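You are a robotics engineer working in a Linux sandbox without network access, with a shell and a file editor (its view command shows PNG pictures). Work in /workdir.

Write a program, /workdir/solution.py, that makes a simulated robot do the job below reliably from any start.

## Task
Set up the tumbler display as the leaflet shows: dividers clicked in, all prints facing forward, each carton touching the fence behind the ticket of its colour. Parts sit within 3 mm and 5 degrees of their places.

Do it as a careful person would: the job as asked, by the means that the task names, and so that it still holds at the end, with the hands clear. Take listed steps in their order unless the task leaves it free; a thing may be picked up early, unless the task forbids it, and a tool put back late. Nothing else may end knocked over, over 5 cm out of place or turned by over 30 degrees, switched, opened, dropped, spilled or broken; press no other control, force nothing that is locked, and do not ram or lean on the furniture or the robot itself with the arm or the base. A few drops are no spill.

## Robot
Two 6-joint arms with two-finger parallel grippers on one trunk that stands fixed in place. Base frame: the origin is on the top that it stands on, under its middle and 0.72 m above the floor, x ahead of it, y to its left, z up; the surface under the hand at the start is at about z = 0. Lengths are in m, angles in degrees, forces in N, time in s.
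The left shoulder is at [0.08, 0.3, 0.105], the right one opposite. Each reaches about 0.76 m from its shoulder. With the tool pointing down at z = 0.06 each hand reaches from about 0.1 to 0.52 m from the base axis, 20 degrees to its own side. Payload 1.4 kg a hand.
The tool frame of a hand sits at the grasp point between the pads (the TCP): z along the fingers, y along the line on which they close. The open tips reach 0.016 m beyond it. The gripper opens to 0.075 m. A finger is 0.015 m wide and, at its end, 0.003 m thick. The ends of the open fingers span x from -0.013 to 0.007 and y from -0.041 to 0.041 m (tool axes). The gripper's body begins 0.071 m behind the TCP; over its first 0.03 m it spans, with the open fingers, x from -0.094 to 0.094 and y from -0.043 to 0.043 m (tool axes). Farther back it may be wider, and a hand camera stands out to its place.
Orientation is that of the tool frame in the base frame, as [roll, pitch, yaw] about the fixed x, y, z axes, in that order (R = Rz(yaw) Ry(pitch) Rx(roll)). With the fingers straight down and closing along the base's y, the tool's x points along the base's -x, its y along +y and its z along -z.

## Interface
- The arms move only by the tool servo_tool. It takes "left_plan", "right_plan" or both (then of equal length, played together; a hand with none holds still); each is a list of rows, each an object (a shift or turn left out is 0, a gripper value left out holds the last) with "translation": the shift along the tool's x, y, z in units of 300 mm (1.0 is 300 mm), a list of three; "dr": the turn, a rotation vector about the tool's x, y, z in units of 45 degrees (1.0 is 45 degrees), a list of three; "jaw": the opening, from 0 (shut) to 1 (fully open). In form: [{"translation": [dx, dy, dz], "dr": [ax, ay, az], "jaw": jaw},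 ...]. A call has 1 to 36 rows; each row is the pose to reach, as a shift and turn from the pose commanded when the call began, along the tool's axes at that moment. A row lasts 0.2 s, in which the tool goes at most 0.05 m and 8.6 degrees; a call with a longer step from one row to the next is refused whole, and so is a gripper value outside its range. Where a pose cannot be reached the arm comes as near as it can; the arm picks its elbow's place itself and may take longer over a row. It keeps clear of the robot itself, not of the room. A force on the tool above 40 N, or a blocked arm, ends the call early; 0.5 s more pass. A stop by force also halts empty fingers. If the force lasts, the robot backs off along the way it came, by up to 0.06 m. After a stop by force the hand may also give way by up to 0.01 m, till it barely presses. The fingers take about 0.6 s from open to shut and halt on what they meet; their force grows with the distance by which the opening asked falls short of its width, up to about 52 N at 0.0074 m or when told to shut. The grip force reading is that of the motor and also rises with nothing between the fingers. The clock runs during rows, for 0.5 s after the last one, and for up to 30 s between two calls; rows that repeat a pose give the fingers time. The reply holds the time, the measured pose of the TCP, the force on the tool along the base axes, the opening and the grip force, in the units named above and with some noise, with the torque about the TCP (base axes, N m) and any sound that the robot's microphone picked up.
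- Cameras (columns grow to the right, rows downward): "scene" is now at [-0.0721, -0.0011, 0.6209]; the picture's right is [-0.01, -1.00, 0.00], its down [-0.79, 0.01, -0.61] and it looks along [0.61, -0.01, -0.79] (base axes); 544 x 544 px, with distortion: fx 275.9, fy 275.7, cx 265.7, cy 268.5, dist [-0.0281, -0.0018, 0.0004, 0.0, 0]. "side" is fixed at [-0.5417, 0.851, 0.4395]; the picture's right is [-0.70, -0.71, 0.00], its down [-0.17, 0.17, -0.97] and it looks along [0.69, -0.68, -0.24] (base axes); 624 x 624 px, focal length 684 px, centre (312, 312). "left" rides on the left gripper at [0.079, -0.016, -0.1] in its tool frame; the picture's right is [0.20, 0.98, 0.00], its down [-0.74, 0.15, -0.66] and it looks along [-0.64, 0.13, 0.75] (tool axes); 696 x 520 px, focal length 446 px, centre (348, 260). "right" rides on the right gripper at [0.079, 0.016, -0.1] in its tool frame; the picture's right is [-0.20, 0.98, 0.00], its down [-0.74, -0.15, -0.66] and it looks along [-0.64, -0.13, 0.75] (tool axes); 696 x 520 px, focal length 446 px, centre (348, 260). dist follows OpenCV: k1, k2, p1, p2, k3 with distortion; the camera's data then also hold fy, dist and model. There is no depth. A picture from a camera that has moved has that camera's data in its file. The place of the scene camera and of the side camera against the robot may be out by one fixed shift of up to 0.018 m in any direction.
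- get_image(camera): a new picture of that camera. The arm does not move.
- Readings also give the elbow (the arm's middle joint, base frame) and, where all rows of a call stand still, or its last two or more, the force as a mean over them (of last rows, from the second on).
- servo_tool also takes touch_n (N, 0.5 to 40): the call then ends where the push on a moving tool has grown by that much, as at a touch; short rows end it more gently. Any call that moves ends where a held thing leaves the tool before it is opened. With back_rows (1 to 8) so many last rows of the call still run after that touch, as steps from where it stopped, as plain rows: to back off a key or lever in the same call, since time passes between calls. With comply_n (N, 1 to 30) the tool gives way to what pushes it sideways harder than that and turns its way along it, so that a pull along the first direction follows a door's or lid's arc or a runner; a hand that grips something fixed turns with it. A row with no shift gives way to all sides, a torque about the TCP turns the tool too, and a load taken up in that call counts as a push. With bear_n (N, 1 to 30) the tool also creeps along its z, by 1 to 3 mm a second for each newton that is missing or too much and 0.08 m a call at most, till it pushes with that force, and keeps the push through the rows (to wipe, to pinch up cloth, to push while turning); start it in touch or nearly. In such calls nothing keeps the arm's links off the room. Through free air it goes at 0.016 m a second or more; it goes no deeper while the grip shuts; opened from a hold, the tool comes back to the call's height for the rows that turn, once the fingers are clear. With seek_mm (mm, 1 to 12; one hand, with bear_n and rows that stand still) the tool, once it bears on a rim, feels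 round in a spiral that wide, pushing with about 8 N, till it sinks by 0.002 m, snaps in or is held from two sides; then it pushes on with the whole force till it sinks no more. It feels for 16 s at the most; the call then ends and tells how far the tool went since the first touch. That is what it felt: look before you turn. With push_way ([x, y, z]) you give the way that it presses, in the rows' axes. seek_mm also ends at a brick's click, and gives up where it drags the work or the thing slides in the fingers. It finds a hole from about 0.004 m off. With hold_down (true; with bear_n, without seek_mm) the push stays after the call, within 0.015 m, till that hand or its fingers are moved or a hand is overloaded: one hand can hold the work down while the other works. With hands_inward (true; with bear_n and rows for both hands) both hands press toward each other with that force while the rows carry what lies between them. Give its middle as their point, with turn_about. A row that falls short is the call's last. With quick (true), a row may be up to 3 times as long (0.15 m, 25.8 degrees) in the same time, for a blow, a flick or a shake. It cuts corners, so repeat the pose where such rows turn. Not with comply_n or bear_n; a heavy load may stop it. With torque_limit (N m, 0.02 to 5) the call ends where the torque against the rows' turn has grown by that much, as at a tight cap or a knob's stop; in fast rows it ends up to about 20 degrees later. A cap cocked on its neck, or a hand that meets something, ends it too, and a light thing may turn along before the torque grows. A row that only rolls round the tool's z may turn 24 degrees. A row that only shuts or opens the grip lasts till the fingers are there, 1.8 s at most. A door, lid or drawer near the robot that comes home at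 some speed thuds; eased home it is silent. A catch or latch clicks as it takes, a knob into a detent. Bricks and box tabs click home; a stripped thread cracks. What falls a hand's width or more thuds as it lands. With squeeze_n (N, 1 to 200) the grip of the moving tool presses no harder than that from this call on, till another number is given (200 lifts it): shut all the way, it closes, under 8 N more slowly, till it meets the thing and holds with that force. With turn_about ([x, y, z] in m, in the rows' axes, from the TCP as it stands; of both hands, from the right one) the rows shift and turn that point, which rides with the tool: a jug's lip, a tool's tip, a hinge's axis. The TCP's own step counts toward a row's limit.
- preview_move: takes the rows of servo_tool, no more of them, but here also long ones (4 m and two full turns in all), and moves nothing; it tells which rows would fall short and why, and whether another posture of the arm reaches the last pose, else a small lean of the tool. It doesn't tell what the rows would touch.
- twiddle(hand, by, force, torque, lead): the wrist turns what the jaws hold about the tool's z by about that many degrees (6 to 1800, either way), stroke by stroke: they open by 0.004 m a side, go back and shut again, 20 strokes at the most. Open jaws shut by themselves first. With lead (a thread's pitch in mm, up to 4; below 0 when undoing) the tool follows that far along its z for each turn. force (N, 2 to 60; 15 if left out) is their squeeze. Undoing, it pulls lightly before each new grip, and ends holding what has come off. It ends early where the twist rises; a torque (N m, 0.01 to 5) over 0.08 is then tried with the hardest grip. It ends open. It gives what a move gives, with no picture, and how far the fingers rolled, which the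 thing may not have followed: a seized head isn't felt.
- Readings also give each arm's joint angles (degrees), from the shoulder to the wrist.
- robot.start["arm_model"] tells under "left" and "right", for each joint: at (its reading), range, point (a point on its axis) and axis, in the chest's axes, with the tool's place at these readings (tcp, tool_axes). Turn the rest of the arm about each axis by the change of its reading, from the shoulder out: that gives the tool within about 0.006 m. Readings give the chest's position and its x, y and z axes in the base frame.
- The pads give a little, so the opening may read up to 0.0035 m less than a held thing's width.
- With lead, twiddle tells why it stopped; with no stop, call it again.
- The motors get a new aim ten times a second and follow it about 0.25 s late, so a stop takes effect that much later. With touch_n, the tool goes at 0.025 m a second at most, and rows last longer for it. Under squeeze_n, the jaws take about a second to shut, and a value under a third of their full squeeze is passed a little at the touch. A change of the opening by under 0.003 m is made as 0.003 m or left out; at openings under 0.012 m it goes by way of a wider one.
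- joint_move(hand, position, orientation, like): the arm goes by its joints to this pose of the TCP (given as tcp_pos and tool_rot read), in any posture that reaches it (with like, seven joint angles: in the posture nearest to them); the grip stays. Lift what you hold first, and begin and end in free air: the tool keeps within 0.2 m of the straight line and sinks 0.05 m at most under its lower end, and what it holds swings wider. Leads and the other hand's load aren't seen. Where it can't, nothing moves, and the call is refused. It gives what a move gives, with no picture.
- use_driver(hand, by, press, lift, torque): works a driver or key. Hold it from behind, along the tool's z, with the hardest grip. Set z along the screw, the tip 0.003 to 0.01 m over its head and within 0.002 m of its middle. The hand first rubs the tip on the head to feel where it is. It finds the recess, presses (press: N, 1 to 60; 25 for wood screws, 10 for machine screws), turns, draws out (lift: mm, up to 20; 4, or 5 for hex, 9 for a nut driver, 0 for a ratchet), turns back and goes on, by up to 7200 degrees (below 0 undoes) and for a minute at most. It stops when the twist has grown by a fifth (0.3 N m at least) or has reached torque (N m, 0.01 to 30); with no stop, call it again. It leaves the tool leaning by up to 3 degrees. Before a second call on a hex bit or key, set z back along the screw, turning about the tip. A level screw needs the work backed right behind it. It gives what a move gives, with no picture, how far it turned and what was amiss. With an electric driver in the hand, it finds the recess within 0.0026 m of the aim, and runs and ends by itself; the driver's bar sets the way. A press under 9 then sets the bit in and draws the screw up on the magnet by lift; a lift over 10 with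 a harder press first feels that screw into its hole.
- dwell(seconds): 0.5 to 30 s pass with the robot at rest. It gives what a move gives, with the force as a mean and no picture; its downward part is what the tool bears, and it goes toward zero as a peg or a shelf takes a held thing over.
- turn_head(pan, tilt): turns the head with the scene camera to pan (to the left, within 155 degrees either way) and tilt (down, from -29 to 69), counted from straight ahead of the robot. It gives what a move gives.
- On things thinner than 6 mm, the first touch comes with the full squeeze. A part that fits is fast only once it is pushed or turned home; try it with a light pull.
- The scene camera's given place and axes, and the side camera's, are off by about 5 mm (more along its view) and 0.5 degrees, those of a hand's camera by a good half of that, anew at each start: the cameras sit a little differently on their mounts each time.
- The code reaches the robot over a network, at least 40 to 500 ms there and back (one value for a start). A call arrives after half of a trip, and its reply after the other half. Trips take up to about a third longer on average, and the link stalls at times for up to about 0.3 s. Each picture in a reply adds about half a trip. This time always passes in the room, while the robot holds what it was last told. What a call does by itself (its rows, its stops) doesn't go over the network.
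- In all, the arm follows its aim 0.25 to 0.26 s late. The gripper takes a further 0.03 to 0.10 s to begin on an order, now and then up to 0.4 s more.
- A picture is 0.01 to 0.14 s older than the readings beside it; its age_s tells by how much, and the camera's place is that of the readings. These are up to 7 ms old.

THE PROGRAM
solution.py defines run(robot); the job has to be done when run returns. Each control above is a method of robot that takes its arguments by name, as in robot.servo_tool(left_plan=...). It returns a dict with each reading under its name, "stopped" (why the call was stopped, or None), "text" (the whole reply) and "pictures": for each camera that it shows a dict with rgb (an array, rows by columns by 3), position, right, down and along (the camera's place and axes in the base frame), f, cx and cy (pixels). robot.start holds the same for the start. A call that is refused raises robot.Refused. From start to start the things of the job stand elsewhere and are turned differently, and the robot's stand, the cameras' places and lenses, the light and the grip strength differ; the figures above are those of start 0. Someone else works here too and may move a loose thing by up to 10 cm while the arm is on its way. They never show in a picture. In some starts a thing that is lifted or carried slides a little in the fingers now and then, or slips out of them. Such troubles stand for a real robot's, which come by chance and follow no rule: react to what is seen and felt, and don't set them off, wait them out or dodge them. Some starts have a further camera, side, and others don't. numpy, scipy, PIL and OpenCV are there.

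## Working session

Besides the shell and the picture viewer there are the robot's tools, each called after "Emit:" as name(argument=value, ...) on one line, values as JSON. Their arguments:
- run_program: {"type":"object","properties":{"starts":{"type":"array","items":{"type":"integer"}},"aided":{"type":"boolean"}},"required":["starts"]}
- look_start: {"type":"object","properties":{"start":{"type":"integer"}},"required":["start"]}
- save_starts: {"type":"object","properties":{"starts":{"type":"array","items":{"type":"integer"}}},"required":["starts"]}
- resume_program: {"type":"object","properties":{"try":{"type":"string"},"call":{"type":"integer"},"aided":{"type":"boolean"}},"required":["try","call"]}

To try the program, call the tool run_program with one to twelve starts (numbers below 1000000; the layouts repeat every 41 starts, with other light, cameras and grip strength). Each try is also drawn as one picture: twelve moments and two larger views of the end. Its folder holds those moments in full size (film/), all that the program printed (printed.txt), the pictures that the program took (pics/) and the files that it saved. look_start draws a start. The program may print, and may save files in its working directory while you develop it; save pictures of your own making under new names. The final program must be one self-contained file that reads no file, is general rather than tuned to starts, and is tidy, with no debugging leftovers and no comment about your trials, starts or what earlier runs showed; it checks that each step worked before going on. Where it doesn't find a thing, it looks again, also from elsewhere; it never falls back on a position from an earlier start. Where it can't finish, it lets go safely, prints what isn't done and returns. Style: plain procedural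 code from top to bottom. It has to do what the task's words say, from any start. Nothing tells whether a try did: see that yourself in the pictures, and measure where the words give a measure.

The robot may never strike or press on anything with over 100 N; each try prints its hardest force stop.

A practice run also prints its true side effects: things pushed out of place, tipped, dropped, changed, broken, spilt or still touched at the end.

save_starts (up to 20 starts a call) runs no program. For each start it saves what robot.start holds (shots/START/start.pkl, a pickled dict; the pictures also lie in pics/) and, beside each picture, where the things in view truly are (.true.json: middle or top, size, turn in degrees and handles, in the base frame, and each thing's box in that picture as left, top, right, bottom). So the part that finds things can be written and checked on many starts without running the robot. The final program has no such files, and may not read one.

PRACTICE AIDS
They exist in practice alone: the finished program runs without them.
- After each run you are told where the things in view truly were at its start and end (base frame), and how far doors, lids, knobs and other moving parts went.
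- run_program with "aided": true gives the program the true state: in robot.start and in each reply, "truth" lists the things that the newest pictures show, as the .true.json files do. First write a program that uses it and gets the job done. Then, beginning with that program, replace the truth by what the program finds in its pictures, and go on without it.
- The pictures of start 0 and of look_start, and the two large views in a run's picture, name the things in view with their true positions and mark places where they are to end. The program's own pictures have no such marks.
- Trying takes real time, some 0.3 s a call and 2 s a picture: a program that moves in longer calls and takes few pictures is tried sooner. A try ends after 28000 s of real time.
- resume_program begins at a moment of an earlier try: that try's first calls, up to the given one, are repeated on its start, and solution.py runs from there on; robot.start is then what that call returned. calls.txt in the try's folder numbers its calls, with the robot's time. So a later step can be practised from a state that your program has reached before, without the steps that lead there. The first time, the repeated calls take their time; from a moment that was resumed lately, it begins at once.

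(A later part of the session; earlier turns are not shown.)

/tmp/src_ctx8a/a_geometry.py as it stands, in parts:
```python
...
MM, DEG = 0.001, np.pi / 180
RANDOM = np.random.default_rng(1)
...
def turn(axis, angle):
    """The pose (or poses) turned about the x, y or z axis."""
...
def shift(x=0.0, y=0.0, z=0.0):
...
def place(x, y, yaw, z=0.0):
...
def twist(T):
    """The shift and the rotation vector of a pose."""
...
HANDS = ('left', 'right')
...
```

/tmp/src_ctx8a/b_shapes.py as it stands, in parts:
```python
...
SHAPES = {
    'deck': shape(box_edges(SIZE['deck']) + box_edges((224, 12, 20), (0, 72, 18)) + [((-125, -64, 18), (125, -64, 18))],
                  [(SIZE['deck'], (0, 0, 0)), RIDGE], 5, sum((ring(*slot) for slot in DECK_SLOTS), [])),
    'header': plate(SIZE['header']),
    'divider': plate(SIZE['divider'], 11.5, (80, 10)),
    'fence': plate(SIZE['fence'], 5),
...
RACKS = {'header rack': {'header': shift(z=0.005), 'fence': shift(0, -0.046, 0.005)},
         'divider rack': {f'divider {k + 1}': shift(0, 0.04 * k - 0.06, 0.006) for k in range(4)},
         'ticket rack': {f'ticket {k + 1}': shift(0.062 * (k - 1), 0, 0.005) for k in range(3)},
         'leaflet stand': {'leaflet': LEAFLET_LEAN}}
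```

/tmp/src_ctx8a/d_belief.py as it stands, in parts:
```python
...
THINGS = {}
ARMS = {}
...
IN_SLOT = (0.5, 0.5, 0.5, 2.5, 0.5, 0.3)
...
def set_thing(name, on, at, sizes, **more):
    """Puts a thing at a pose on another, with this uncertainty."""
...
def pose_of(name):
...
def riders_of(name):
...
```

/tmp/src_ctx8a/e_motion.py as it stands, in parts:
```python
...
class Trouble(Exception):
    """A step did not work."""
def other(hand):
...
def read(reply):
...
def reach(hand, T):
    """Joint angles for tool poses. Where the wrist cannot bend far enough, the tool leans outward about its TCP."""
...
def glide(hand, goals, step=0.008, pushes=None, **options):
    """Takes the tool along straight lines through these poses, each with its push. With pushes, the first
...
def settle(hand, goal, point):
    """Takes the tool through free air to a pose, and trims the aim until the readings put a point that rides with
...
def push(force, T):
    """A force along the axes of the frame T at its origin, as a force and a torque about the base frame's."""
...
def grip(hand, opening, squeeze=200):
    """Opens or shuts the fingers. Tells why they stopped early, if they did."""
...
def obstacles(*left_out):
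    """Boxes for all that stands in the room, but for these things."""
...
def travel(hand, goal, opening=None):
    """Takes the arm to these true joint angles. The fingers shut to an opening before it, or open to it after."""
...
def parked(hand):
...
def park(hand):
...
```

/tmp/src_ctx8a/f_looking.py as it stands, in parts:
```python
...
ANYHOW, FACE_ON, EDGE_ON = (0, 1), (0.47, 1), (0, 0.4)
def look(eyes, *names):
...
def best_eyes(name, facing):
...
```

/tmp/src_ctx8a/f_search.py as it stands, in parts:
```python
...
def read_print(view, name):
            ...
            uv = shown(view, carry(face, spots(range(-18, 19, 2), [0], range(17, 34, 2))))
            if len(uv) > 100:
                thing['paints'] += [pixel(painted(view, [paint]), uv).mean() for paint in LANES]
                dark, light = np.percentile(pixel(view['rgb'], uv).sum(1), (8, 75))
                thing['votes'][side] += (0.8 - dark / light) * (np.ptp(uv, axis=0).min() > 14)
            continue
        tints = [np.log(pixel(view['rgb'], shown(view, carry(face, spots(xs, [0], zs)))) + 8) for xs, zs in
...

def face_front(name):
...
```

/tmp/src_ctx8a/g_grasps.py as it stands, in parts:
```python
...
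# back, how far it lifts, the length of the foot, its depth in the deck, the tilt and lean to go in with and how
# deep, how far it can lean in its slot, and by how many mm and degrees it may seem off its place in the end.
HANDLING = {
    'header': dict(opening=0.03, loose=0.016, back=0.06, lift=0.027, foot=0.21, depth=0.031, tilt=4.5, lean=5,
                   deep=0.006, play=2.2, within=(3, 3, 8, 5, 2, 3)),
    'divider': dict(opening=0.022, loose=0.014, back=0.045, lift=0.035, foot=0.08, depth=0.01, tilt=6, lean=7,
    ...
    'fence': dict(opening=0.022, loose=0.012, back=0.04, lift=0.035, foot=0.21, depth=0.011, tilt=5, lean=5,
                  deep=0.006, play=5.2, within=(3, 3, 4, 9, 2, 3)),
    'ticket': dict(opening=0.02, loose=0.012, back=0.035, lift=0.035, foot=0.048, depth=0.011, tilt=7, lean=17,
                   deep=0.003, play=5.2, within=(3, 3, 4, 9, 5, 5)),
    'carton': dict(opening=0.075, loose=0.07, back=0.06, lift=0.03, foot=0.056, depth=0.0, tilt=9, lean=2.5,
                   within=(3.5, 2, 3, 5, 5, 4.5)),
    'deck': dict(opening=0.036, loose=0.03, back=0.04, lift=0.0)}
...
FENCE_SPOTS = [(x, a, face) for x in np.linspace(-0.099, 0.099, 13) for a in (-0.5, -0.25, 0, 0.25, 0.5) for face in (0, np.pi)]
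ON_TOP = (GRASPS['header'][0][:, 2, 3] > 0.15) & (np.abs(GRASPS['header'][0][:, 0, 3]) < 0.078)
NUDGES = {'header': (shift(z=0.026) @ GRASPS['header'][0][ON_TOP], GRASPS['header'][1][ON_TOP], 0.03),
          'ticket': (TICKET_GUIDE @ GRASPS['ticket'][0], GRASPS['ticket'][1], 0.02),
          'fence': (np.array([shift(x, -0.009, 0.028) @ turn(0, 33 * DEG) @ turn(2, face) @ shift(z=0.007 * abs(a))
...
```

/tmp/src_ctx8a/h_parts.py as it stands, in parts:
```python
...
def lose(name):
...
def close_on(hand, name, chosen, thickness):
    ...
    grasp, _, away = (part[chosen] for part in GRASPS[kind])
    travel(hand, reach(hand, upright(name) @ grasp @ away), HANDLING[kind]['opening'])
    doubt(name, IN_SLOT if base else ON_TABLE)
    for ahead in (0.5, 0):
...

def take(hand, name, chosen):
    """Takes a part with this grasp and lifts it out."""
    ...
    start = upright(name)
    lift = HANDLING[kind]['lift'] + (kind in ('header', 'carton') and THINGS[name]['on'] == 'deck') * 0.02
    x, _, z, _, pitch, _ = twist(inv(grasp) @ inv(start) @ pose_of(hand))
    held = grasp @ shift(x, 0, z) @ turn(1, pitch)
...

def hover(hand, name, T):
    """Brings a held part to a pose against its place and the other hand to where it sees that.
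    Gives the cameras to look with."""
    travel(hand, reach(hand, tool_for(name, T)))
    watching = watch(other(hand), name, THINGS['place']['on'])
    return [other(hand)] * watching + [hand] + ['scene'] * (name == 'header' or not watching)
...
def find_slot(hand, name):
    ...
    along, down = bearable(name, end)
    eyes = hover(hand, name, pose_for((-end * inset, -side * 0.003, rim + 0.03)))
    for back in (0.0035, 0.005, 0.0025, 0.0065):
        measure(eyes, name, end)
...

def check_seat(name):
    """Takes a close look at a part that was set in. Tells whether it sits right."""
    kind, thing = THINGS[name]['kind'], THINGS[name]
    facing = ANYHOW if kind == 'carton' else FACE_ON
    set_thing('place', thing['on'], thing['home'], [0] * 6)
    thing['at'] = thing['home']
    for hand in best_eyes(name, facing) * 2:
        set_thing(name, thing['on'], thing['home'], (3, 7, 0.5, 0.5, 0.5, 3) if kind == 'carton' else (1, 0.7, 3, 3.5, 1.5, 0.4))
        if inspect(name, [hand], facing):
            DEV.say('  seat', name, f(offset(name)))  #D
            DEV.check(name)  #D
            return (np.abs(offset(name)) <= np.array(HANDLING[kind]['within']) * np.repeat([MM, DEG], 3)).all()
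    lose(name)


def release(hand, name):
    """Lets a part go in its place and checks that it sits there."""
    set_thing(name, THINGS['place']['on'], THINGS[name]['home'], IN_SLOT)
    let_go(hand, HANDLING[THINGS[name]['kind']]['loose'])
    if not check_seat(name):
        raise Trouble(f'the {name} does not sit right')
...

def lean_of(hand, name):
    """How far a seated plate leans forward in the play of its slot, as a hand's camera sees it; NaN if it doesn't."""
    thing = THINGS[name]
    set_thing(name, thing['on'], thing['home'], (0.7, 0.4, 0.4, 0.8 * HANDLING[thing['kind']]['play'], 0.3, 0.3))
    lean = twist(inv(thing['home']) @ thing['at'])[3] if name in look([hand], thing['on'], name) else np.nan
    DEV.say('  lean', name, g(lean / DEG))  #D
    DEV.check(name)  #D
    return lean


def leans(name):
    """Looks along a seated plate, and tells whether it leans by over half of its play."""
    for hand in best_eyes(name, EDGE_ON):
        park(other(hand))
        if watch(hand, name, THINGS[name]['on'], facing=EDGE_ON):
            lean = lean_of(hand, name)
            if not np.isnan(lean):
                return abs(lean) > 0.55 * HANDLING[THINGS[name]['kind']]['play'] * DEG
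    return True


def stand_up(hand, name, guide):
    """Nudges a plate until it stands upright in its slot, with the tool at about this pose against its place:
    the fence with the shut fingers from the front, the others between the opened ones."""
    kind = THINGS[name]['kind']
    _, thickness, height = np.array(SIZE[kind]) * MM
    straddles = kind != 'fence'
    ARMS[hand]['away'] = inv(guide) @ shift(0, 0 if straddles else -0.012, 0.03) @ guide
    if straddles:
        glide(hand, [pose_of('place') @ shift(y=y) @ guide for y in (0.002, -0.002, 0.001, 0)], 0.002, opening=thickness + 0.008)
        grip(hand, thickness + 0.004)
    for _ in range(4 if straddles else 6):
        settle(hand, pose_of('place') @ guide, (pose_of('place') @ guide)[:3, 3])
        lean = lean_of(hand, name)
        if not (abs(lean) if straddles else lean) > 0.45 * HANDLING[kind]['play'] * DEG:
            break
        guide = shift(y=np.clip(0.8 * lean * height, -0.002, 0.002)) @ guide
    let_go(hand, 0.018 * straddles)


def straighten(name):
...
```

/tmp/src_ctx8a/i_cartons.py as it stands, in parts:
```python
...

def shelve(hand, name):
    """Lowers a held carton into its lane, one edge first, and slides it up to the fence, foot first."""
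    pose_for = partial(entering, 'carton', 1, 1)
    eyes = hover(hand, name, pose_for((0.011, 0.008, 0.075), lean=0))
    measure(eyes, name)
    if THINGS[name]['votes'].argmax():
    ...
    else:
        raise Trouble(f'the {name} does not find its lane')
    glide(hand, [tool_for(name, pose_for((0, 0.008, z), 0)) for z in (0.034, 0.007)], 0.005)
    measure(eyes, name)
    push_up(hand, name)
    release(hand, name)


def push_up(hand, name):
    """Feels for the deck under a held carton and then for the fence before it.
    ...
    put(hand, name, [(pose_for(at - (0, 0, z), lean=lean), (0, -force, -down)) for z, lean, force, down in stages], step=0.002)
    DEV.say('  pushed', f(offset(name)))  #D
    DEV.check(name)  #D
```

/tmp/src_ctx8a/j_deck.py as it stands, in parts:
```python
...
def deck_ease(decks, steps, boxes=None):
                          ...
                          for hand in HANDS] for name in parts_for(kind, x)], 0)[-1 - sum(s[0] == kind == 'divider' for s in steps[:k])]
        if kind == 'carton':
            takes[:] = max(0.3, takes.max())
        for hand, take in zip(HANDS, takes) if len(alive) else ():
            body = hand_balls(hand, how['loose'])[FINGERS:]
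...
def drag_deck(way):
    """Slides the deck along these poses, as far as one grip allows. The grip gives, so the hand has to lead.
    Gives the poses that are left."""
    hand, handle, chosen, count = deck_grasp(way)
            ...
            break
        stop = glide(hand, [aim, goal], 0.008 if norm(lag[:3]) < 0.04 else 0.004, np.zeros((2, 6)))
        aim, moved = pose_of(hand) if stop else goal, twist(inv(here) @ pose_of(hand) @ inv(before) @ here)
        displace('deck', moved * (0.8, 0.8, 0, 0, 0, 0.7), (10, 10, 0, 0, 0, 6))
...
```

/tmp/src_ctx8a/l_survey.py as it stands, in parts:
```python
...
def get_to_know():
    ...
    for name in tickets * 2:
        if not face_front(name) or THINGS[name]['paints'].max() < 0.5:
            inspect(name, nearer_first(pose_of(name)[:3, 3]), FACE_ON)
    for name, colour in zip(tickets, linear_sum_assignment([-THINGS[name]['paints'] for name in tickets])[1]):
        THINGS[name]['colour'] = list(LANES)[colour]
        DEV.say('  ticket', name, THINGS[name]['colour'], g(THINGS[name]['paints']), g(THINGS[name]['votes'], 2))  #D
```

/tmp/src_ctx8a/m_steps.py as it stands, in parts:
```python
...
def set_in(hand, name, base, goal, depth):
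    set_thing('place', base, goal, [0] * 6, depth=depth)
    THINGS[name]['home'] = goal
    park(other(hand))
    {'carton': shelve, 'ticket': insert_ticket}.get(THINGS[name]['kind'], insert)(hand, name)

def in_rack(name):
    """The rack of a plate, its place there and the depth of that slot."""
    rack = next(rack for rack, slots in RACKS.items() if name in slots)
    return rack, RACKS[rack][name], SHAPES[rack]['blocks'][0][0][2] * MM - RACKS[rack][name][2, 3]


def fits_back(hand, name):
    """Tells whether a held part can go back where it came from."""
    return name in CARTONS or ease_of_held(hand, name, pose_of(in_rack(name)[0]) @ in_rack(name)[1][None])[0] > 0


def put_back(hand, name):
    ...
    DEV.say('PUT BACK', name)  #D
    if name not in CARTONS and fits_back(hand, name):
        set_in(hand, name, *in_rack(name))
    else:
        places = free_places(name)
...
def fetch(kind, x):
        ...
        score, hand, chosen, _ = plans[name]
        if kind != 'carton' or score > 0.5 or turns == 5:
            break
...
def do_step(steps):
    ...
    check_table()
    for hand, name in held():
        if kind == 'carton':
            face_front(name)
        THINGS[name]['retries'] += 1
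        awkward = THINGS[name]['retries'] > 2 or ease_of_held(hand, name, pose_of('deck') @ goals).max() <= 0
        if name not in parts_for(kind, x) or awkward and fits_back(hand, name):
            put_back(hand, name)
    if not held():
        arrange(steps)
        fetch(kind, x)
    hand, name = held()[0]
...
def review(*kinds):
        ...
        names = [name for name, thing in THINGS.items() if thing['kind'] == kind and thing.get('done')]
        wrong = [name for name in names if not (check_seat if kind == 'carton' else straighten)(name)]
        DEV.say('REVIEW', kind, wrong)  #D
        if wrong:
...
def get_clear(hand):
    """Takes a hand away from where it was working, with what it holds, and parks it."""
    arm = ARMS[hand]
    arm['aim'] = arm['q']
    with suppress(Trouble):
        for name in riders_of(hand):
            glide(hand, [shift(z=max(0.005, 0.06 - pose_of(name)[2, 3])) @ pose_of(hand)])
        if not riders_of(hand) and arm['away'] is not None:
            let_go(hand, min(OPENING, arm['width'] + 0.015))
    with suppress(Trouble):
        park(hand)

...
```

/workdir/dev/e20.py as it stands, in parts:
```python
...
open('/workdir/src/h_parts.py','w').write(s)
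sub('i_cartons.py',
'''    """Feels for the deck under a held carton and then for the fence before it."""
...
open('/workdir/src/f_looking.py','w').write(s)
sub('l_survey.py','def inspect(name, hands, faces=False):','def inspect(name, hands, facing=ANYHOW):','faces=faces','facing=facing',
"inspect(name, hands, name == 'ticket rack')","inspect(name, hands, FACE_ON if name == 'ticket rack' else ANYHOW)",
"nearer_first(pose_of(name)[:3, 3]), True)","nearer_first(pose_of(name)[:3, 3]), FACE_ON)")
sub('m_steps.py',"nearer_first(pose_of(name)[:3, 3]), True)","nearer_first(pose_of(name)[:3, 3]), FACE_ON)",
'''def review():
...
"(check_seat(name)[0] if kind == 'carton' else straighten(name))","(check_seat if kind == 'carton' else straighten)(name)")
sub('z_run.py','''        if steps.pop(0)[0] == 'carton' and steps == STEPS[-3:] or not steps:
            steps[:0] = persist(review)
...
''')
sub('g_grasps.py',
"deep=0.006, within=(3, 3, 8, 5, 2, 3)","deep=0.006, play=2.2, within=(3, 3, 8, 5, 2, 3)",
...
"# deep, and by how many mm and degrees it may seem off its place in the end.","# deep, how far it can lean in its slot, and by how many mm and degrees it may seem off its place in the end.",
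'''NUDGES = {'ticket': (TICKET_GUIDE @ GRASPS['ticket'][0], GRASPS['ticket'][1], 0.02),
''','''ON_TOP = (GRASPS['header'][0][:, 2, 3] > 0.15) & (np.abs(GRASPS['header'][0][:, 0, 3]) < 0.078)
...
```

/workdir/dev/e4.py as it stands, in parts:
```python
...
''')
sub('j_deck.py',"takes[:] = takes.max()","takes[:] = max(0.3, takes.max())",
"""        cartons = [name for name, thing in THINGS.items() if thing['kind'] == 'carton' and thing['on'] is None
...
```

```bash
cd /workdir/dev; cat ed.py; cat > /tmp/e1.py <<'E'
from ed import sub
# ticket fronts
sub('f_search.py',"""                thing['votes'][side] += (0.8 - dark / light) * (np.ptp(uv, axis=0).min() > 14)
""","""                thing['votes'][[side, 2 - side]] += np.array([2, -2]) * (0.6 - dark / light) * (np.ptp(uv, axis=0).min() > 14)
""","""            if len(uv) > 100:
""","""            if len(uv) > 100 and thing['on'] == 'ticket rack':
""")
sub('l_survey.py',"""        if not face_front(name) or THINGS[name]['paints'].max() < 0.5:
            inspect(name, nearer_first(pose_of(name)[:3, 3]), FACE_ON)
    for name, colour in zip(tickets, linear_sum_assignment([-THINGS[name]['paints'] for name in tickets])[1]):
        THINGS[name]['colour'] = list(LANES)[colour]
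""","""        if THINGS[name]['votes'].max() < 0.25 or THINGS[name]['paints'].max() < 0.5:
            inspect(name, nearer_first(pose_of(name)[:3, 3]), FACE_ON)
    usual = np.sign(sum(THINGS[name]['votes'] for name in tickets))
    for name, colour in zip(tickets, linear_sum_assignment([-THINGS[name]['paints'] for name in tickets])[1]):
        THINGS[name].update(colour=list(LANES)[colour], votes=THINGS[name]['votes'] + 0.2 * usual)
        face_front(name)
""")
# nudges
sub('g_grasps.py',"""ON_TOP = (GRASPS['header'][0][:, 2, 3] > 0.15) & (np.abs(GRASPS['header'][0][:, 0, 3]) < 0.078)
NUDGES = {'header': (shift(z=0.026) @ GRASPS['header'][0][ON_TOP], GRASPS['header'][1][ON_TOP], 0.03),
          'ticket': (""","""NUDGES = {'ticket': (""",
"""# deep, how far it can lean in its slot, and by how many mm and degrees it may seem off its place in the end.""",
"""# deep, how far it may seem to lean in its slot, and by how many mm and degrees it may seem off its place in the end.""",
"deep=0.006, play=2.2, within=(3, 3, 8, 5, 2, 3))","deep=0.006, within=(3, 3, 4, 5, 2, 3))",
"deep=0.006, play=5.2, within=(3, 3, 4, 9, 2, 3))","deep=0.006, slant=2.2, within=(3, 3, 4, 9, 2, 3))",
"deep=0.003, play=5.2, within=(3, 3, 4, 9, 5, 5))","deep=0.003, slant=3.0, within=(3, 3, 4, 9, 5, 5))",
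"within=(3.5, 2, 3, 5, 5, 4.5))","within=(4.5, 2, 3, 5, 5, 4.5))")
s=open('../src/h_parts.py').read()
a=s.index('def check_seat'); b=s.index('def release')
s=s[:a]+'''def check_seat(name):
    """Takes a close look at a part that was set in, and a second one if it seems off. Tells whether it sits right."""
    kind, thing, looks = THINGS[name]['kind'], THINGS[name], 0
    facing = ANYHOW if kind == 'carton' else FACE_ON
    set_thing('place', thing['on'], thing['home'], [0] * 6)
    thing['at'] = thing['home']
    for hand in best_eyes(name, facing) * 2:
        if looks < 2:
            at = thing['at'] if looks else thing['home']
            set_thing(name, thing['on'], at, (3, 7, 0.5, 0.5, 0.5, 3) if kind == 'carton' else (1, 0.7, 3, 3.5, 1.5, 0.4))
        if looks < 2 and inspect(name, [hand], facing):
            DEV.say('  seat', name, f(offset(name)))  #D
            DEV.check(name)  #D
            if (np.abs(offset(name)) <= np.array(HANDLING[kind]['within']) * np.repeat([MM, DEG], 3)).all():
                return True
            looks += 1
    return False if looks else lose(name)


'''+s[b:]
a=s.index('def lean_of')
s=s[:a]+'''def lean_of(hand, name):
    """How far a seated plate leans forward in the play of its slot, as a hand's camera sees it; NaN if it doesn't."""
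    thing = THINGS[name]
    set_thing(name, thing['on'], thing['home'], (0.7, 0.4, 0.4, 4.2, 0.3, 0.3))
    lean = twist(inv(thing['home']) @ thing['at'])[3] if name in look([hand], thing['on'], name) else np.nan
    DEV.say('  lean', name, g(lean / DEG))  #D
    DEV.check(name)  #D
    return lean


def leaning(name):
    """Looks along a seated plate from two places. Gives 1 or -1 if it leans forward or back by nearly all of its play."""
    leans = []
    for hand in np.repeat(best_eyes(name, EDGE_ON), 2):
        if len(leans) < 2:
            park(other(hand))
            lean = lean_of(hand, name) if watch(hand, name, THINGS[name]['on'], facing=EDGE_ON) else np.nan
            leans += [] if np.isnan(lean) else [lean]
    return int(np.clip(sum(leans) / max(1, len(leans)) / (HANDLING[THINGS[name]['kind']]['slant'] * DEG), -1, 1))


def tip_ticket(hand, name, guide, side):
    """Rocks a ticket between the opened fingers, so that it drops home, and tips it from the side that it leans to
    until it is past upright. Its foot then stands in the middle of the slot, where it can't lean far."""
    ARMS[hand]['away'] = inv(guide) @ shift(z=0.03) @ guide
    glide(hand, [pose_of('place') @ shift(y=y * side) @ guide for y in (0.002, -0.002, 0.001)], 0.002, opening=0.011)
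    grip(hand, 0.007)
    lean = 0.4 * DEG
    for _ in range(4):
        guide = shift(y=side * min(0.03 * (lean + 3 * DEG), 0.0025)) @ guide
        settle(hand, pose_of('place') @ guide, (pose_of('place') @ guide)[:3, 3])
        lean = side * lean_of(hand, name)
        if not lean > -2 * DEG:
            break
    let_go(hand, 0.018)


def nudge_plate(name, side):
    """Brings a hand to a plate that leans to a side, and stands it up: a ticket between the opened fingers, the fence
    with the shut ones from the front, each time a little farther. Tells whether a hand gets there."""
    thing = THINGS[name]
    guides, dislike, opening = NUDGES[thing['kind']]
    tools = pose_of('place') @ guides
    eases = np.array([ease(hand, np.stack([tools, shift(z=0.03) @ tools]), opening, obstacles(name)) for hand in HANDS])
    if eases.max() <= 0:
        return False
    liking = eases - 0.5 * dislike + RANDOM.uniform(0, 0.15, eases.shape) - 0.2 * np.c_[[parked(hand) for hand in HANDS]]
    k, chosen = np.unravel_index(np.where(eases > 0, liking, -9).argmax(), eases.shape)
    hand, guide = HANDS[k], guides[chosen]
    DEV.say('NUDGE', name, hand, side, f(guide), eases.max())  #D
    park(other(hand))
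    travel(hand, reach(hand, pose_of('place') @ shift(z=0.03) @ guide), opening)
    ARMS[hand]['away'] = inv(guide) @ shift(0, -0.012 * (name == 'fence'), 0.03) @ guide
    advance = [(0, 0.0055 + 0.0015 * thing['nudges'], 0)] * (name == 'fence')
    for at in [(0, 0, 0.016), (0, 0, 0)] + advance:
        look([hand], thing['on'], name)
        goal = pose_of('place') @ shift(*at) @ guide
        settle(hand, goal, (goal @ shift(z=0.016))[:3, 3])
    thing['nudges'] += 1
    if name == 'fence':
        DEV.check(name)  #D
        let_go(hand, 0)
    else:
        tip_ticket(hand, name, guide, side)
    return True


def straighten(name):
    """Nudges a seated plate for as long as it leans in its slot, three times at the most. The cartons leave the fence
    leaning forward, and only that lean can be taken out."""
    thing = THINGS[name]
    for _ in range(4):
        side = 1 if not check_seat(name) or name == 'fence' and not thing['nudges'] else leaning(name)
        if not side or name == 'fence' and side < 0:
            return
        if thing['nudges'] >= 3 or not nudge_plate(name, side):
            break
    print(f'The {name} may lean in its slot.')


def insert_ticket(hand, name):
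    """Puts a ticket's foot into its slot, then stands it up with the opened fingers, so that it drops home."""
    rim = THINGS['place']['depth']
    end, side = find_slot(hand, name)
    put(hand, name, [(entering('ticket', end, side, (end * 0.001, 0, rim - 0.004), tilt), (end * 1.5, 0, -1.5))
                     for tilt in (1, 0, 0)], end)
    DEV.say('  level', f(offset(name)))  #D
    if max(offset(name, end)[2] for end in (-1, 1)) > rim - 0.0008:
        raise Trouble(f'the {name} sticks on the rim of its slot')
    put(hand, name, [(inv(pose_of('place')) @ pose_of(name), (0, 0, 0))])
    guide = TICKET_GUIDE @ inv(THINGS[name]['at'])
    set_thing(name, THINGS['place']['on'], THINGS[name]['home'], IN_SLOT)
    grip(hand, 0.008)
    tip_ticket(hand, name, guide, 1)
    if not check_seat(name):
        straighten(name)
'''
open('../src/h_parts.py','w').write(s)
E
python3 /tmp/e1.py; grep -n "def settle" -A14 ../src/e_motion.py | head -3; grep -n "settle\|lean fence\|TRUE fence\|EXP" ../runs/030_start256/out.txt | sed -n 1,60p | cut -c1-130
```

```text
def sub(p,*pairs):
    p='../src/'+p if not p.startswith('.') else p; s=open(p).read()
    for a,b in zip(pairs[::2],pairs[1::2]):
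        assert s.count(a)==1,(p,a,s.count(a))
        s=s.replace(a,b)
    open(p,'w').write(s)
119:def settle(hand, goal, point):
120-    """Takes the tool through free air to a pose, and trims the aim until the readings put a point that rides with
121-    the tool (base frame, at that pose) in its place."""
73:    settle [0.2 -0.8 -0.2] [0.00 0.00 0.00 0.00 0.00 0.00]
82:    settle [0.2 -1.1 -0.3] [0.00 0.00 0.00 0.00 0.00 0.00]
83:    settle [0.0 -0.6 -0.4] [0.07 0.03 -0.04 -0.04 -0.05 0.16]Traceback (most recent call last):
  File "/tmp/e1.py", line 1, in <module>
    from ed import sub
ModuleNotFoundError: No module named 'ed'
```

```bash
cd /workdir/dev; cat exp1.py | head -70; cat ../src/c_vision.py | sed -n 1,183p
```

```text
def straighten(name): return True
def run2(robot):
    begin(robot)
    for hand in HANDS:
        drive(hand, way_up(hand), 0.025, 7)
        calibrate(hand)
    persist(get_to_know)
    persist(do_step, [('ticket', 0)])
    name=[n for n,t in THINGS.items() if t.get('done')][0]
    guides, dislike, opening = NUDGES['ticket']
    set_thing('place','deck',THINGS[name]['home'],[0]*6)
    tools = pose_of('place') @ guides
    eases = np.array([ease(hand, np.stack([tools, shift(z=0.03) @ tools]), opening, obstacles(name)) for hand in HANDS])
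    k, chosen = np.unravel_index(np.where(eases > 0, eases-.5*dislike, -9).argmax(), eases.shape)
    hand, guide = HANDS[k], guides[chosen]; eye=other(hand)
    out=[]
    for rep in range(2):
        park(eye)
        travel(hand, reach(hand, pose_of('place') @ shift(z=0.04) @ guide), 0.016)
        look([hand],'deck',name)
        watch(eye,name,'deck',facing=(0,0.3))
        for y in (0.011,-0.011,0.011,-0.011):
            look([hand],'deck',name)
            glide(hand,[pose_of('place')@shift(0,a,z)@guide for a,z in ((0,0.02),(0,-0.003),(y,-0.003),(0,-0.003),(0,0.04))],0.003)
            WORLD['robot'].dwell(seconds=1)
            r=WORLD['robot'].get_image(camera=eye)
            DEV.check(name)
            lean_of(eye,name)
            out.append((rep,y,r['pictures'][eye],inv(pose_of(eye+' camera'))@pose_of('deck')@THINGS[name]['home']))
        pickle.dump(out,open('exp.pkl','wb'))
    for hand in HANDS: get_clear(hand)
# ---------------------------------------------------------------- fitting shapes to pictures

WAYS = 8
FINGER_PARTS = [[(5, 0, 16), (6.3, 3, 16), (-7, 0, 16), (-7, 3, 16), (6.3, 7.5, -11), (6.3, 0, -11), (-29, 0, -11)],
                [(6.3, 7.5, -11), (6.3, 0, -11), (-29, 0, -11), (6.5, 29, -62), (6.5, 0, -62), (-70, 0, -62)]]


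def make_view(picture):
    """Prepares a picture: straightened, with the distance to the nearest edge of each direction
    and with the depth up to which each pixel has a free view."""
    rgb = np.ascontiguousarray(picture['rgb'], np.uint8)
    K = np.array([[picture['f'], 0, picture['cx']], [0, picture.get('fy', picture['f']), picture['cy']], [0, 0, 1]])
    clear = np.zeros(rgb.shape[:2], np.uint8)
    clear[4:-4, 4:-4] = 1
    if picture.get('dist') is not None:
        rgb, clear = (cv2.undistort(a, K, np.array(picture['dist'], float)) for a in (rgb, clear))
    smooth = cv2.GaussianBlur(rgb.astype(np.float32), (0, 0), 0.8)
    tone = np.sqrt(smooth + 12) * 0.2
    gx, gy = cv2.Sobel(tone, -1, 1, 0) / 4, cv2.Sobel(tone, -1, 0, 1) / 4
    best = (gx * gx + gy * gy).argmax(2)[..., None]
    gx, gy = (np.take_along_axis(g, best, 2)[..., 0] for g in (gx, gy))
    weak = max(0.03, 3.5 * np.median(np.hypot(gx, gy)))
    edge = cv2.Canny((gx * 4000).astype(np.int16), (gy * 4000).astype(np.int16), weak * 4000, weak * 6500,
                     L2gradient=True) > 0
    way = np.arctan2(gy, gx) * WAYS / np.pi
    far = [cv2.distanceTransform((~(edge & (np.abs((way - k + WAYS / 2) % WAYS - WAYS / 2) < 0.85))).astype(np.uint8),
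                                 cv2.DIST_L2, 3) for k in range(WAYS)]
    T = pose(np.c_[picture['right'], picture['down'], picture['along']], picture['position'])
    return {'rgb': smooth, 'tone': tone, 'far': np.stack(far), 'weak': weak, 'K': K, 'T': T,
            'free': clear * np.float32(9)}


def project(view, points):
    """Pixels of points that are given in the camera's frame."""
    return points[..., :2] / np.maximum(points[..., 2:], 0.005) * np.diag(view['K'])[:2] + view['K'][:2, 2]


def pixel(image, uv):
    """The image's values at these pixels; the border stands for what lies outside."""
    u = np.clip(np.rint(uv[..., 0]), 0, image.shape[1] - 1).astype(int)
    v = np.clip(np.rint(uv[..., 1]), 0, image.shape[0] - 1).astype(int)
    return image[v, u]


def mask_fingers(view, mount, width):
    mask = np.zeros(view['free'].shape, np.uint8)
    for part in FINGER_PARTS:
        for side in (-1, 1):
            corners = (np.array(part) * MM + (0, width / 2, 0)) * (1, side, 1)
            cv2.fillConvexPoly(mask, cv2.convexHull(project(view, carry(inv(mount), corners)).astype(np.int32)), 1)
    mask[455:] = 1
    view['free'][cv2.dilate(mask, np.ones((9, 9))) > 0] = 0


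def mask_balls(view, centres, radii):
    """Marks what lies behind these balls (in the camera's frame) as hidden."""
    depth = np.full_like(view['free'], 9)
    for k in np.argsort(-centres[:, 2]):
        if centres[k, 2] > 0.5 * norm(centres[k]):
            size = view['K'][0, 0] * (radii[k] + 0.004) * norm(centres[k]) / centres[k, 2] ** 2
            cv2.circle(depth, project(view, centres[k]).astype(int).tolist(), int(size) + 1, centres[k, 2], -1)
    view['free'] = np.minimum(view['free'], depth)


def hidden(points, eye, boxes):
    """Which of the points the boxes hide from the eye."""
    out = np.zeros(len(points), bool)
    for to_box, half in boxes:
        p = carry(to_box, points)
        ray = carry(to_box, eye[None]) - p + 1e-12
        a, b = (0.0001 - half - p) / ray, (half - 0.0001 - p) / ray
        enter, leave = np.minimum(a, b).max(1), np.maximum(a, b).min(1)
        out |= (enter < leave) & (leave > 0) & (enter < 1)
    return out


def small_moves(v):
    """Poses for many shifts v[:, :3] and rotation vectors v[:, 3:]."""
    T = shift(*v[:, :3].T)
    T[:, :3, :3] = Rotation.from_rotvec(v[:, 3:]).as_matrix()
    return T


def in_sight(view, model, T, boxes):
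    """The model's points that the camera can see with the thing at T, in its frame: which, where, and normals."""
    points = carry(T, model['points'])
    uv = project(view, points)
    along = project(view, points + model['ways'] @ T[:3, :3].T * MM) - uv
    normals = along[:, ::-1] * (1, -1) / (norm(along, axis=1)[:, None] + 1e-9)
    seen = (points[:, 2] > 0.02) & (points[:, 2] < pixel(view['free'], uv))
    seen &= norm(along, axis=1) * points[:, 2] > 0.135 * MM * view['K'][0, 0]
    seen[seen] = ~hidden(model['points'][seen], inv(T)[:3, 3], boxes)
    return np.flatnonzero(seen), uv[seen], normals[seen]


def edge_offsets(view, uv, normals, dark, reach):
    """How far along its normal each point lies from an edge in the picture, and whether there is one."""
    steps = np.arange(-reach - 1.5, reach + 1.6, 0.5)
    at = (uv[:, None] + steps[:, None] * normals[:, None]).astype(np.float32)
    side = (normals[:, None, ::-1] * (1.2, -1.2)).astype(np.float32)
    line = sum(cv2.remap(view['tone'], at + k * side, None, cv2.INTER_LINEAR, borderMode=cv2.BORDER_REPLICATE)
               for k in (-1, 0, 1)) / 3
    change = line[:, 4:] - line[:, :-4]
    strength = np.where(dark[:, None], -change.mean(2), np.sqrt((change ** 2).mean(2)))
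    steps, mid = steps[3:-3], strength[:, 1:-1]
    peak = (mid >= strength[:, :-2]) & (mid > strength[:, 2:]) & (mid > 0.6 * view['weak'])
    k = (peak * np.sqrt(np.abs(mid)) * np.exp(-(steps / reach) ** 2)).argmax(1)
    rows = np.arange(len(k))
    a, b, c = strength[rows, k], strength[rows, k + 1], strength[rows, k + 2]
    return steps[k] + np.clip(0.25 * (a - c) / (a - 2 * b + c - 1e-9), -0.5, 0.5), peak[rows, k]


def refine(view, model, T, spread, z, boxes):
    """Draws the model onto the edges near it. The pose is T moved by spread @ z, with z of unit variance."""
    info, share, count = np.eye(len(z)), 0.0, 0
    for reach in (5, 3.5, 2.5, 2):
        now = T @ nudge(spread @ z)
        k, uv, normals = in_sight(view, model, now, boxes)
        if len(k) < 8:
            return z, info, 0.0, 0
        offsets, found = edge_offsets(view, uv, normals, model['dark'][k], reach)
        tries = T @ small_moves((z + 0.001 * np.eye(len(z))) @ spread.T)
        J = ((project(view, carry(tries, model['points'][k])) - uv) * normals).sum(2).T / 0.001
        step = np.zeros(len(z))
        for _ in range(4):
            miss = offsets - J @ step
            weight = found / (1 + (miss * 4 / reach) ** 2) / (1 + len(k) / 150)
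            info = np.eye(len(z)) + J.T @ (J * weight[:, None])
            step = np.linalg.solve(info, J.T @ (weight * offsets) - z)
        z = z + step
        share, count = np.mean(found * np.exp(-(offsets - J @ step) ** 2 / 2)), len(k)
    return z, info, share, count


def fit(view, model, T, spread, boxes):
    """Finds a thing near the pose T in the camera's frame; the columns of spread are its likely errors.
    The boxes, in the thing's frame, may hide it. Gives z, its information, the share of the
    edge points that were found and their number."""
    n = spread.shape[1]
    k, uv, normals = in_sight(view, model, T, boxes)
    if len(k) < 8:
        return np.zeros(n), np.eye(n), 0.0, 0
    some = RANDOM.permutation(len(k))[:160]
    points = model['points'][k[some]].astype(np.float32)
    ways = np.rint(np.arctan2(normals[some, 1], normals[some, 0]) * WAYS / np.pi).astype(int) % WAYS
    J = (project(view, carry(T @ small_moves(0.01 * spread.T), points)) - uv[some]).reshape(n, -1) / 0.01
    sizes, axes = np.linalg.eigh(J @ J.T / len(some))
    sizes = np.sqrt(np.maximum(sizes, 1e-9))
    axes, sizes = axes[:, sizes > 0.5], sizes[sizes > 0.5]
    rows, columns = view['free'].shape
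    caution = 0.003 + 0.35 / len(k)
    far = np.where(view['free'] > carry(T, points)[:, 2].mean(), view['far'], -1).reshape(-1, columns)
    Z, blur = np.zeros((1, len(sizes))), max(sizes.max(initial=0), 2.0)
    scatter, many = np.full(len(sizes), 1.3), 3000 if blur > 8 else 600
    while blur > 2:
        blur = max(min(blur * 0.5, 16), 2)
        Z = np.vstack([Z, Z[RANDOM.integers(len(Z), size=many)] + RANDOM.normal(size=(many, len(sizes))) * scatter])
        at = project(view, carry((T @ small_moves(Z @ (spread @ axes).T)).astype(np.float32), points))
        at[..., 1] = np.clip(at[..., 1], 0, rows - 1) + ways * rows
        distance = pixel(far, at)
        score = np.where(distance < 0, 0.3, np.maximum(0, 1 - distance / (2 * blur))).mean(1) - caution * (Z * Z).sum(1)
        order = np.argsort(-score)[:300]
        kept = []
        for i in order:
            if len(kept) < 12 and all(norm((Z[i] - Z[j]) * sizes) > blur for j in kept):
                kept.append(i)
        Z, scatter, many = Z[kept], np.minimum(0.55 * blur / sizes, 0.7), 1200
    fits = [refine(view, model, T, spread, axes @ z, boxes) for z in Z[:4]]
    return max(fits, key=lambda f: f[2] * min(1, f[3] / len(k)) ** 0.5 - caution * f[0] @ f[0])


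def finger_shape(hand, width):
    """The edges of the two fingers that stand out against the room in the hand's camera, in the tool's frame."""
    edges = []
    for side in (-1, 1):
        lines = [((6.1, 3.4, 12.5), (6.3, 7, -8)), ((6.3, 8.9, -14.5), (6.5, 19, -39))]
        if side * SIDE[hand] * 0.01625 < width / 2 - 0.004:
            lines += [((2.8, 0, 16.1), (-4.9, 0, 16)), ((-9.7, 0.1, 12.5), (-38.9, 1.1, -23.2))]
        for k, line in enumerate(lines):
            line = (np.array(line) + (0, width / 2 / MM, 0)) * (1, side, 1)
            edges.append(line[::side if k > 1 else -side])
    return shape([], [], 1.5, edges)
```

```bash
cd /workdir/dev; export PYTHONPATH=/workdir/dev; python3 /tmp/e1.py; cat > /tmp/e2.py <<'E'
from ed import sub
sub('h_parts.py',"""        if looks < 2:
            at = thing['at'] if looks else thing['home']
            set_thing(name, thing['on'], at, (3, 7, 0.5, 0.5, 0.5, 3) if kind == 'carton' else (1, 0.7, 3, 3.5, 1.5, 0.4))
        if looks < 2 and inspect(name, [hand], facing):
""","""        set_thing(name, thing['on'], thing['home'], (3, 7, 0.5, 0.5, 0.5, 3) if kind == 'carton' else (1, 0.7, 3, 3.5, 1.5, 0.4))
        if inspect(name, [hand], facing):
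""","""            if (np.abs(offset(name)) <= np.array(HANDLING[kind]['within']) * np.repeat([MM, DEG], 3)).all():
                return True
            looks += 1
""","""            right = (np.abs(offset(name)) <= np.array(HANDLING[kind]['within']) * np.repeat([MM, DEG], 3)).all()
            looks += 1
            if right or looks == 2:
                return right
""",
# take
"""    lift = HANDLING[kind]['lift'] + (kind in ('header', 'carton') and THINGS[name]['on'] == 'deck') * 0.02
""","""    lift = 0.006 if in_lane(name) else HANDLING[kind]['lift'] + (THINGS[name]['on'] == 'deck') * 0.02
""",
"""def take(hand, name, chosen):""",'''def in_lane(name):
    """Tells whether this is a carton that is down in its lane."""
    if name not in CARTONS:
        return False
    miss = twist(inv(pose_of('deck') @ homes('carton', LANES[THINGS[name]['colour']])[0]) @ pose_of(name))
    return (np.abs(miss) < (0.01, 0.05, 0.03, 0.25, 0.25, 0.25)).all()


def take(hand, name, chosen):''',
'''def hover(hand, name, T):
    """Brings a held part to a pose against its place and the other hand to where it sees that.
    Gives the cameras to look with."""
    travel(hand, reach(hand, tool_for(name, T)))
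    watching''','''def observe(hand, name):
    """Brings the other hand to where it sees a held part at its place. Gives the cameras to look with."""
    watching''',
"""    eyes = hover(hand, name, pose_for((-end * inset, -side * 0.003, rim + 0.03)))
""","""    approach(hand, tool_for(name, pose_for((-end * inset, -side * 0.003, rim + 0.03))), 'place')
    eyes = observe(hand, name)
""",
"""    travel(hand, reach(hand, upright(name) @ grasp @ away), HANDLING[kind]['opening'])
""","""    approach(hand, upright(name) @ grasp @ away, name, HANDLING[kind]['opening'])
""",
"""    travel(hand, reach(hand, pose_of('place') @ shift(z=0.03) @ guide), opening)
""","""    approach(hand, pose_of('place') @ shift(z=0.03) @ guide, name, opening)
""")
sub('i_cartons.py','''def shelve(hand, name):
    """Lowers a held carton into its lane, one edge first, and slides it up to the fence, foot first."""
    pose_for = partial(entering, 'carton', 1, 1)
    eyes = hover(hand, name, pose_for((0.011, 0.008, 0.075), lean=0))
''','''def find_lane(hand, name):
    """Brings a held carton over its lane and lowers it between the dividers, one edge first."""
    pose_for = partial(entering, 'carton', 1, 1)
    approach(hand, tool_for(name, pose_for((0.011, 0.008, 0.075), lean=0)), 'place')
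    eyes = observe(hand, name)
''','''            break
    else:
        raise Trouble(f'the {name} does not find its lane')
    glide(hand, [tool_for(name, pose_for((0, 0.008, z), 0)) for z in (0.034, 0.007)], 0.005)
    measure(eyes, name)
    push_up(hand, name)
    release(hand, name)
''','''            glide(hand, [tool_for(name, pose_for((0, 0.008, z), 0)) for z in (0.034, 0.007)], 0.005)
            return eyes
    raise Trouble(f'the {name} does not find its lane')
''',"""    DEV.say('  pushed', f(offset(name)))  #D
    DEV.check(name)  #D
""",'''    DEV.say('  pushed', f(offset(name)))  #D
    DEV.check(name)  #D


def shelve(hand, name):
    """Stands a held carton in its lane and slides it up to the fence, foot first."""
    measure(observe(hand, name) if in_lane(name) else find_lane(hand, name), name)
    push_up(hand, name)
    release(hand, name)
''')
sub('m_steps.py',"    THINGS[name]['home'] = goal\n","    THINGS[name].update(home=goal, nudges=0)\n",
"""        if kind != 'carton' or score > 0.5 or turns == 5:""","""        if kind != 'carton' or in_lane(name) or score > 0.5 or turns == 5:""",
'''def in_rack(name):
    """The rack of a plate, its place there and the depth of that slot."""
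    rack = next(rack for rack, slots in RACKS.items() if name in slots)
    return rack, RACKS[rack][name], SHAPES[rack]['blocks'][0][0][2] * MM - RACKS[rack][name][2, 3]


def fits_back(hand, name):
    """Tells whether a held part can go back where it came from."""
    return name in CARTONS or ease_of_held(hand, name, pose_of(in_rack(name)[0]) @ in_rack(name)[1][None])[0] > 0
''','''def in_rack(hand, name):
    """The rack of a held plate, its place there and the depth of that slot; None if the hand can't bring it there."""
    for rack in [rack for rack, slots in RACKS.items() if name in slots]:
        places = RACKS[rack][name] @ turn(2, [0, np.pi])
        eases = ease_of_held(hand, name, pose_of(rack) @ places)
        if eases.max() > 0:
            return rack, places[eases.argmax()], SHAPES[rack]['blocks'][0][0][2] * MM - places[0, 2, 3]
    return None
''',"""    if name not in CARTONS and fits_back(hand, name):
        set_in(hand, name, *in_rack(name))
""","""    if in_rack(hand, name):
        set_in(hand, name, *in_rack(hand, name))
""","""awkward and fits_back(hand, name):""","""awkward and (name in CARTONS or in_rack(hand, name)):""",
"""        wrong = [name for name in names if not (check_seat if kind == 'carton' else straighten)(name)]
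""","""        for name in names if kind in NUDGES else ():
            straighten(name)
        wrong = [name for name in names if kind not in NUDGES and not check_seat(name)]
""",
"""        for name in riders_of(hand):
            glide(hand, [shift(z=max(0.005, 0.06 - pose_of(name)[2, 3])) @ pose_of(hand)])
""","""        for name in riders_of(hand):
            rise = 0.018 - pose_of(name)[2, 3] if in_lane(name) else max(0.005, 0.06 - pose_of(name)[2, 3])
            glide(hand, [shift(z=rise) @ pose_of(hand)])
            if in_lane(name):
                set_thing(name, 'deck', inv(pose_of('deck')) @ pose_of(name), (3, 5, 3, 3, 3, 3))
""",
'''    """Takes a hand away from where it was working, with what it holds, and parks it."""''',
'''    """Takes a hand away from where it was working and parks it. It keeps what it holds, but for a carton in its lane."""''',
"""    if not held():
        arrange(steps)
""","""    for name in parts_for(kind, x):
        if kind == 'ticket' and THINGS[name]['on'] == 'deck':
            straighten(name)
            return THINGS[name].update(done=steps[0])
    if not held():
        arrange(steps)
""")
sub('z_run.py',"""    for hand, name in held():
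        with suppress(Trouble):
            persist(put_back, hand, name)
""","""    with suppress(Trouble):
        persist(lambda: [put_back(hand, name) for hand, name in held()])
""")
sub('j_deck.py',"""        if kind == 'carton':
            takes[:] = max(0.3, takes.max())
""","""        if kind == 'carton' or set(parts_for(kind, x)) & set(on_deck()):
            takes[:] = max(0.3, takes.max())
""","""        stop = glide(hand, [aim, goal], 0.008 if norm(lag[:3]) < 0.04 else 0.004, np.zeros((2, 6)))
""","""        down = [push((0, 0, -5 * (handle == 'header')), shift(*pose_of(hand)[:3, 3]))] * 2
        stop = glide(hand, [aim, goal], 0.008 if norm(lag[:3]) < 0.04 else 0.004, down)
""",'''    """Slides the deck along these poses, as far as one grip allows. The grip gives, so the hand has to lead.
    Gives the poses that are left."""''','''    """Slides the deck along these poses, as far as one grip allows. The grip gives, so the hand has to lead;
    it bears down on the header to keep that in its slot. Gives the poses that are left."""''')
E
python3 /tmp/e2.py; grep -n "hover\|travel(" ../src/*.py | cut -c1-150
```

```text
../src/e_motion.py:207:def travel(hand, goal, opening=None):
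../src/e_motion.py:232:        travel(hand, PARKED[hand])
../src/f_looking.py:71:        travel(hand, q, OPENING)
../src/i_cartons.py:28:    travel(hand, reach(hand, spot @ shift(z=0.035) @ inv(THINGS[name]['at'])))
```

```bash
cd /workdir; python3 - <<'E'
import re,glob,numpy as np
R=[]
for p in sorted(glob.glob('runs/02[89]*/out.txt')):
    L=open(p).read().splitlines(); last={}; nd=0
    for i,l in enumerate(L):
        if l.startswith('PLAN'): nd+=1
        m=re.match(r'\s+travel (\w+) \d+ gap \[(.*?)\] \[(.*?)\] \[(.*)\]',l)
        if m: last[m[1]]=(int(m[2].split()[-1]),m[4],i)
        m=re.match(r'\s+v(\d+) (left|right)\s+(.*?) (ok|MISS) ([\d.]+)/(\d+) z=([\d.]+) \[(.*) \| (.*)\]',l)
        if m and m[2] in last and m[4]=='ok' and nd>0:
            g=last.pop(m[2]); t=np.array(m[8].split(),float)
            R.append((np.linalg.norm(t),g[0],p[5:17],i,m[2],m[3],m[5],m[6],m[7],m[8],m[9],g[1]))
d=np.array([r[0] for r in R]); g=np.array([r[1] for r in R])
print(len(d),np.percentile(d,[50,75,90,95,99]))
print('tight',(g<22).sum(),np.percentile(d[g<22],[50,75,90,95,99]))
for r in sorted([r for r in R if r[1]<25],reverse=True)[:14]: print('%.1f'%r[0],*r[1:])
E
```

```text
988 [ 3.82295691  6.14999975  9.11724558 11.64978428 20.45204595]
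tight 292 [ 3.60555101  5.59016994  8.41036502 10.1070914  18.4816703 ]
40.0 -12 029_start257 780 right pink carton~ 0.94 45 2.9 -38.6 0.3 10.3 -0.0 22.2 -0.1 16 5 85 61 9 15
26.2 11 029_start255 1236 left deck 0.68 110 4.1 9.2 -23.7 6.2 1.6 -2.7 -1.8 -67 27 83 79 -21 -41
19.8 18 029_start256 223 right header rack 0.86 124 2.5 -4.3 -15.1 -12.1 -3.0 -0.7 1.4 37 48 63 3 -50 -19
18.3 5 029_start250 908 left deck 0.79 123 3.6 17.6 4.7 2.2 -0.4 -1.9 -0.2 -55 33 75 39 18 38
16.2 24 029_start255 678 right blue carton 0.93 114 3.6 -9.6 13.0 -1.0 2.2 0.9 0.9 30 17 75 74 5 20
16.0 18 028_start205 74 right header rack 0.91 137 1.7 -3.7 -13.9 -7.0 -2.7 -0.6 1.0 37 45 68 1 -50 -19
12.1 11 028_start208 1949 left deck 0.74 137 1.9 0.9 7.5 9.5 1.8 -0.5 0.9 -62 16 100 43 7 -72
11.9 4 029_start250 964 left deck 0.62 144 2.3 11.7 1.6 1.7 -0.1 -0.9 -0.1 -61 23 90 33 15 33
11.5 15 029_start247 1882 left header 0.94 78 2.2 1.2 -9.8 5.8 -0.4 0.3 0.6 -41 26 60 52 36 34
11.2 7 029_start250 897 left divider rack 0.87 426 2.4 9.2 -4.9 4.0 -1.1 -0.7 0.2 -70 -16 129 55 -28 -66
11.1 18 029_start255 1613 right deck 0.71 146 1.8 0.0 2.1 10.9 0.4 0.1 -0.3 30 24 60 79 -2 -101
11.0 11 028_start208 1015 right divider rack 0.88 248 1.7 -6.4 8.1 3.9 1.2 -0.5 0.3 84 20 93 65 15 -96
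11.0 21 029_start256 576 right yellow carton 0.91 168 2.5 -10.5 -2.9 -1.4 1.2 -0.2 1.8 -2 20 73 64 3 7
10.3 11 029_start247 1255 left deck 0.92 102 1.9 -1.8 10.0 -1.7 0.3 0.4 -0.1 -76 41 60 66 -19 16
```

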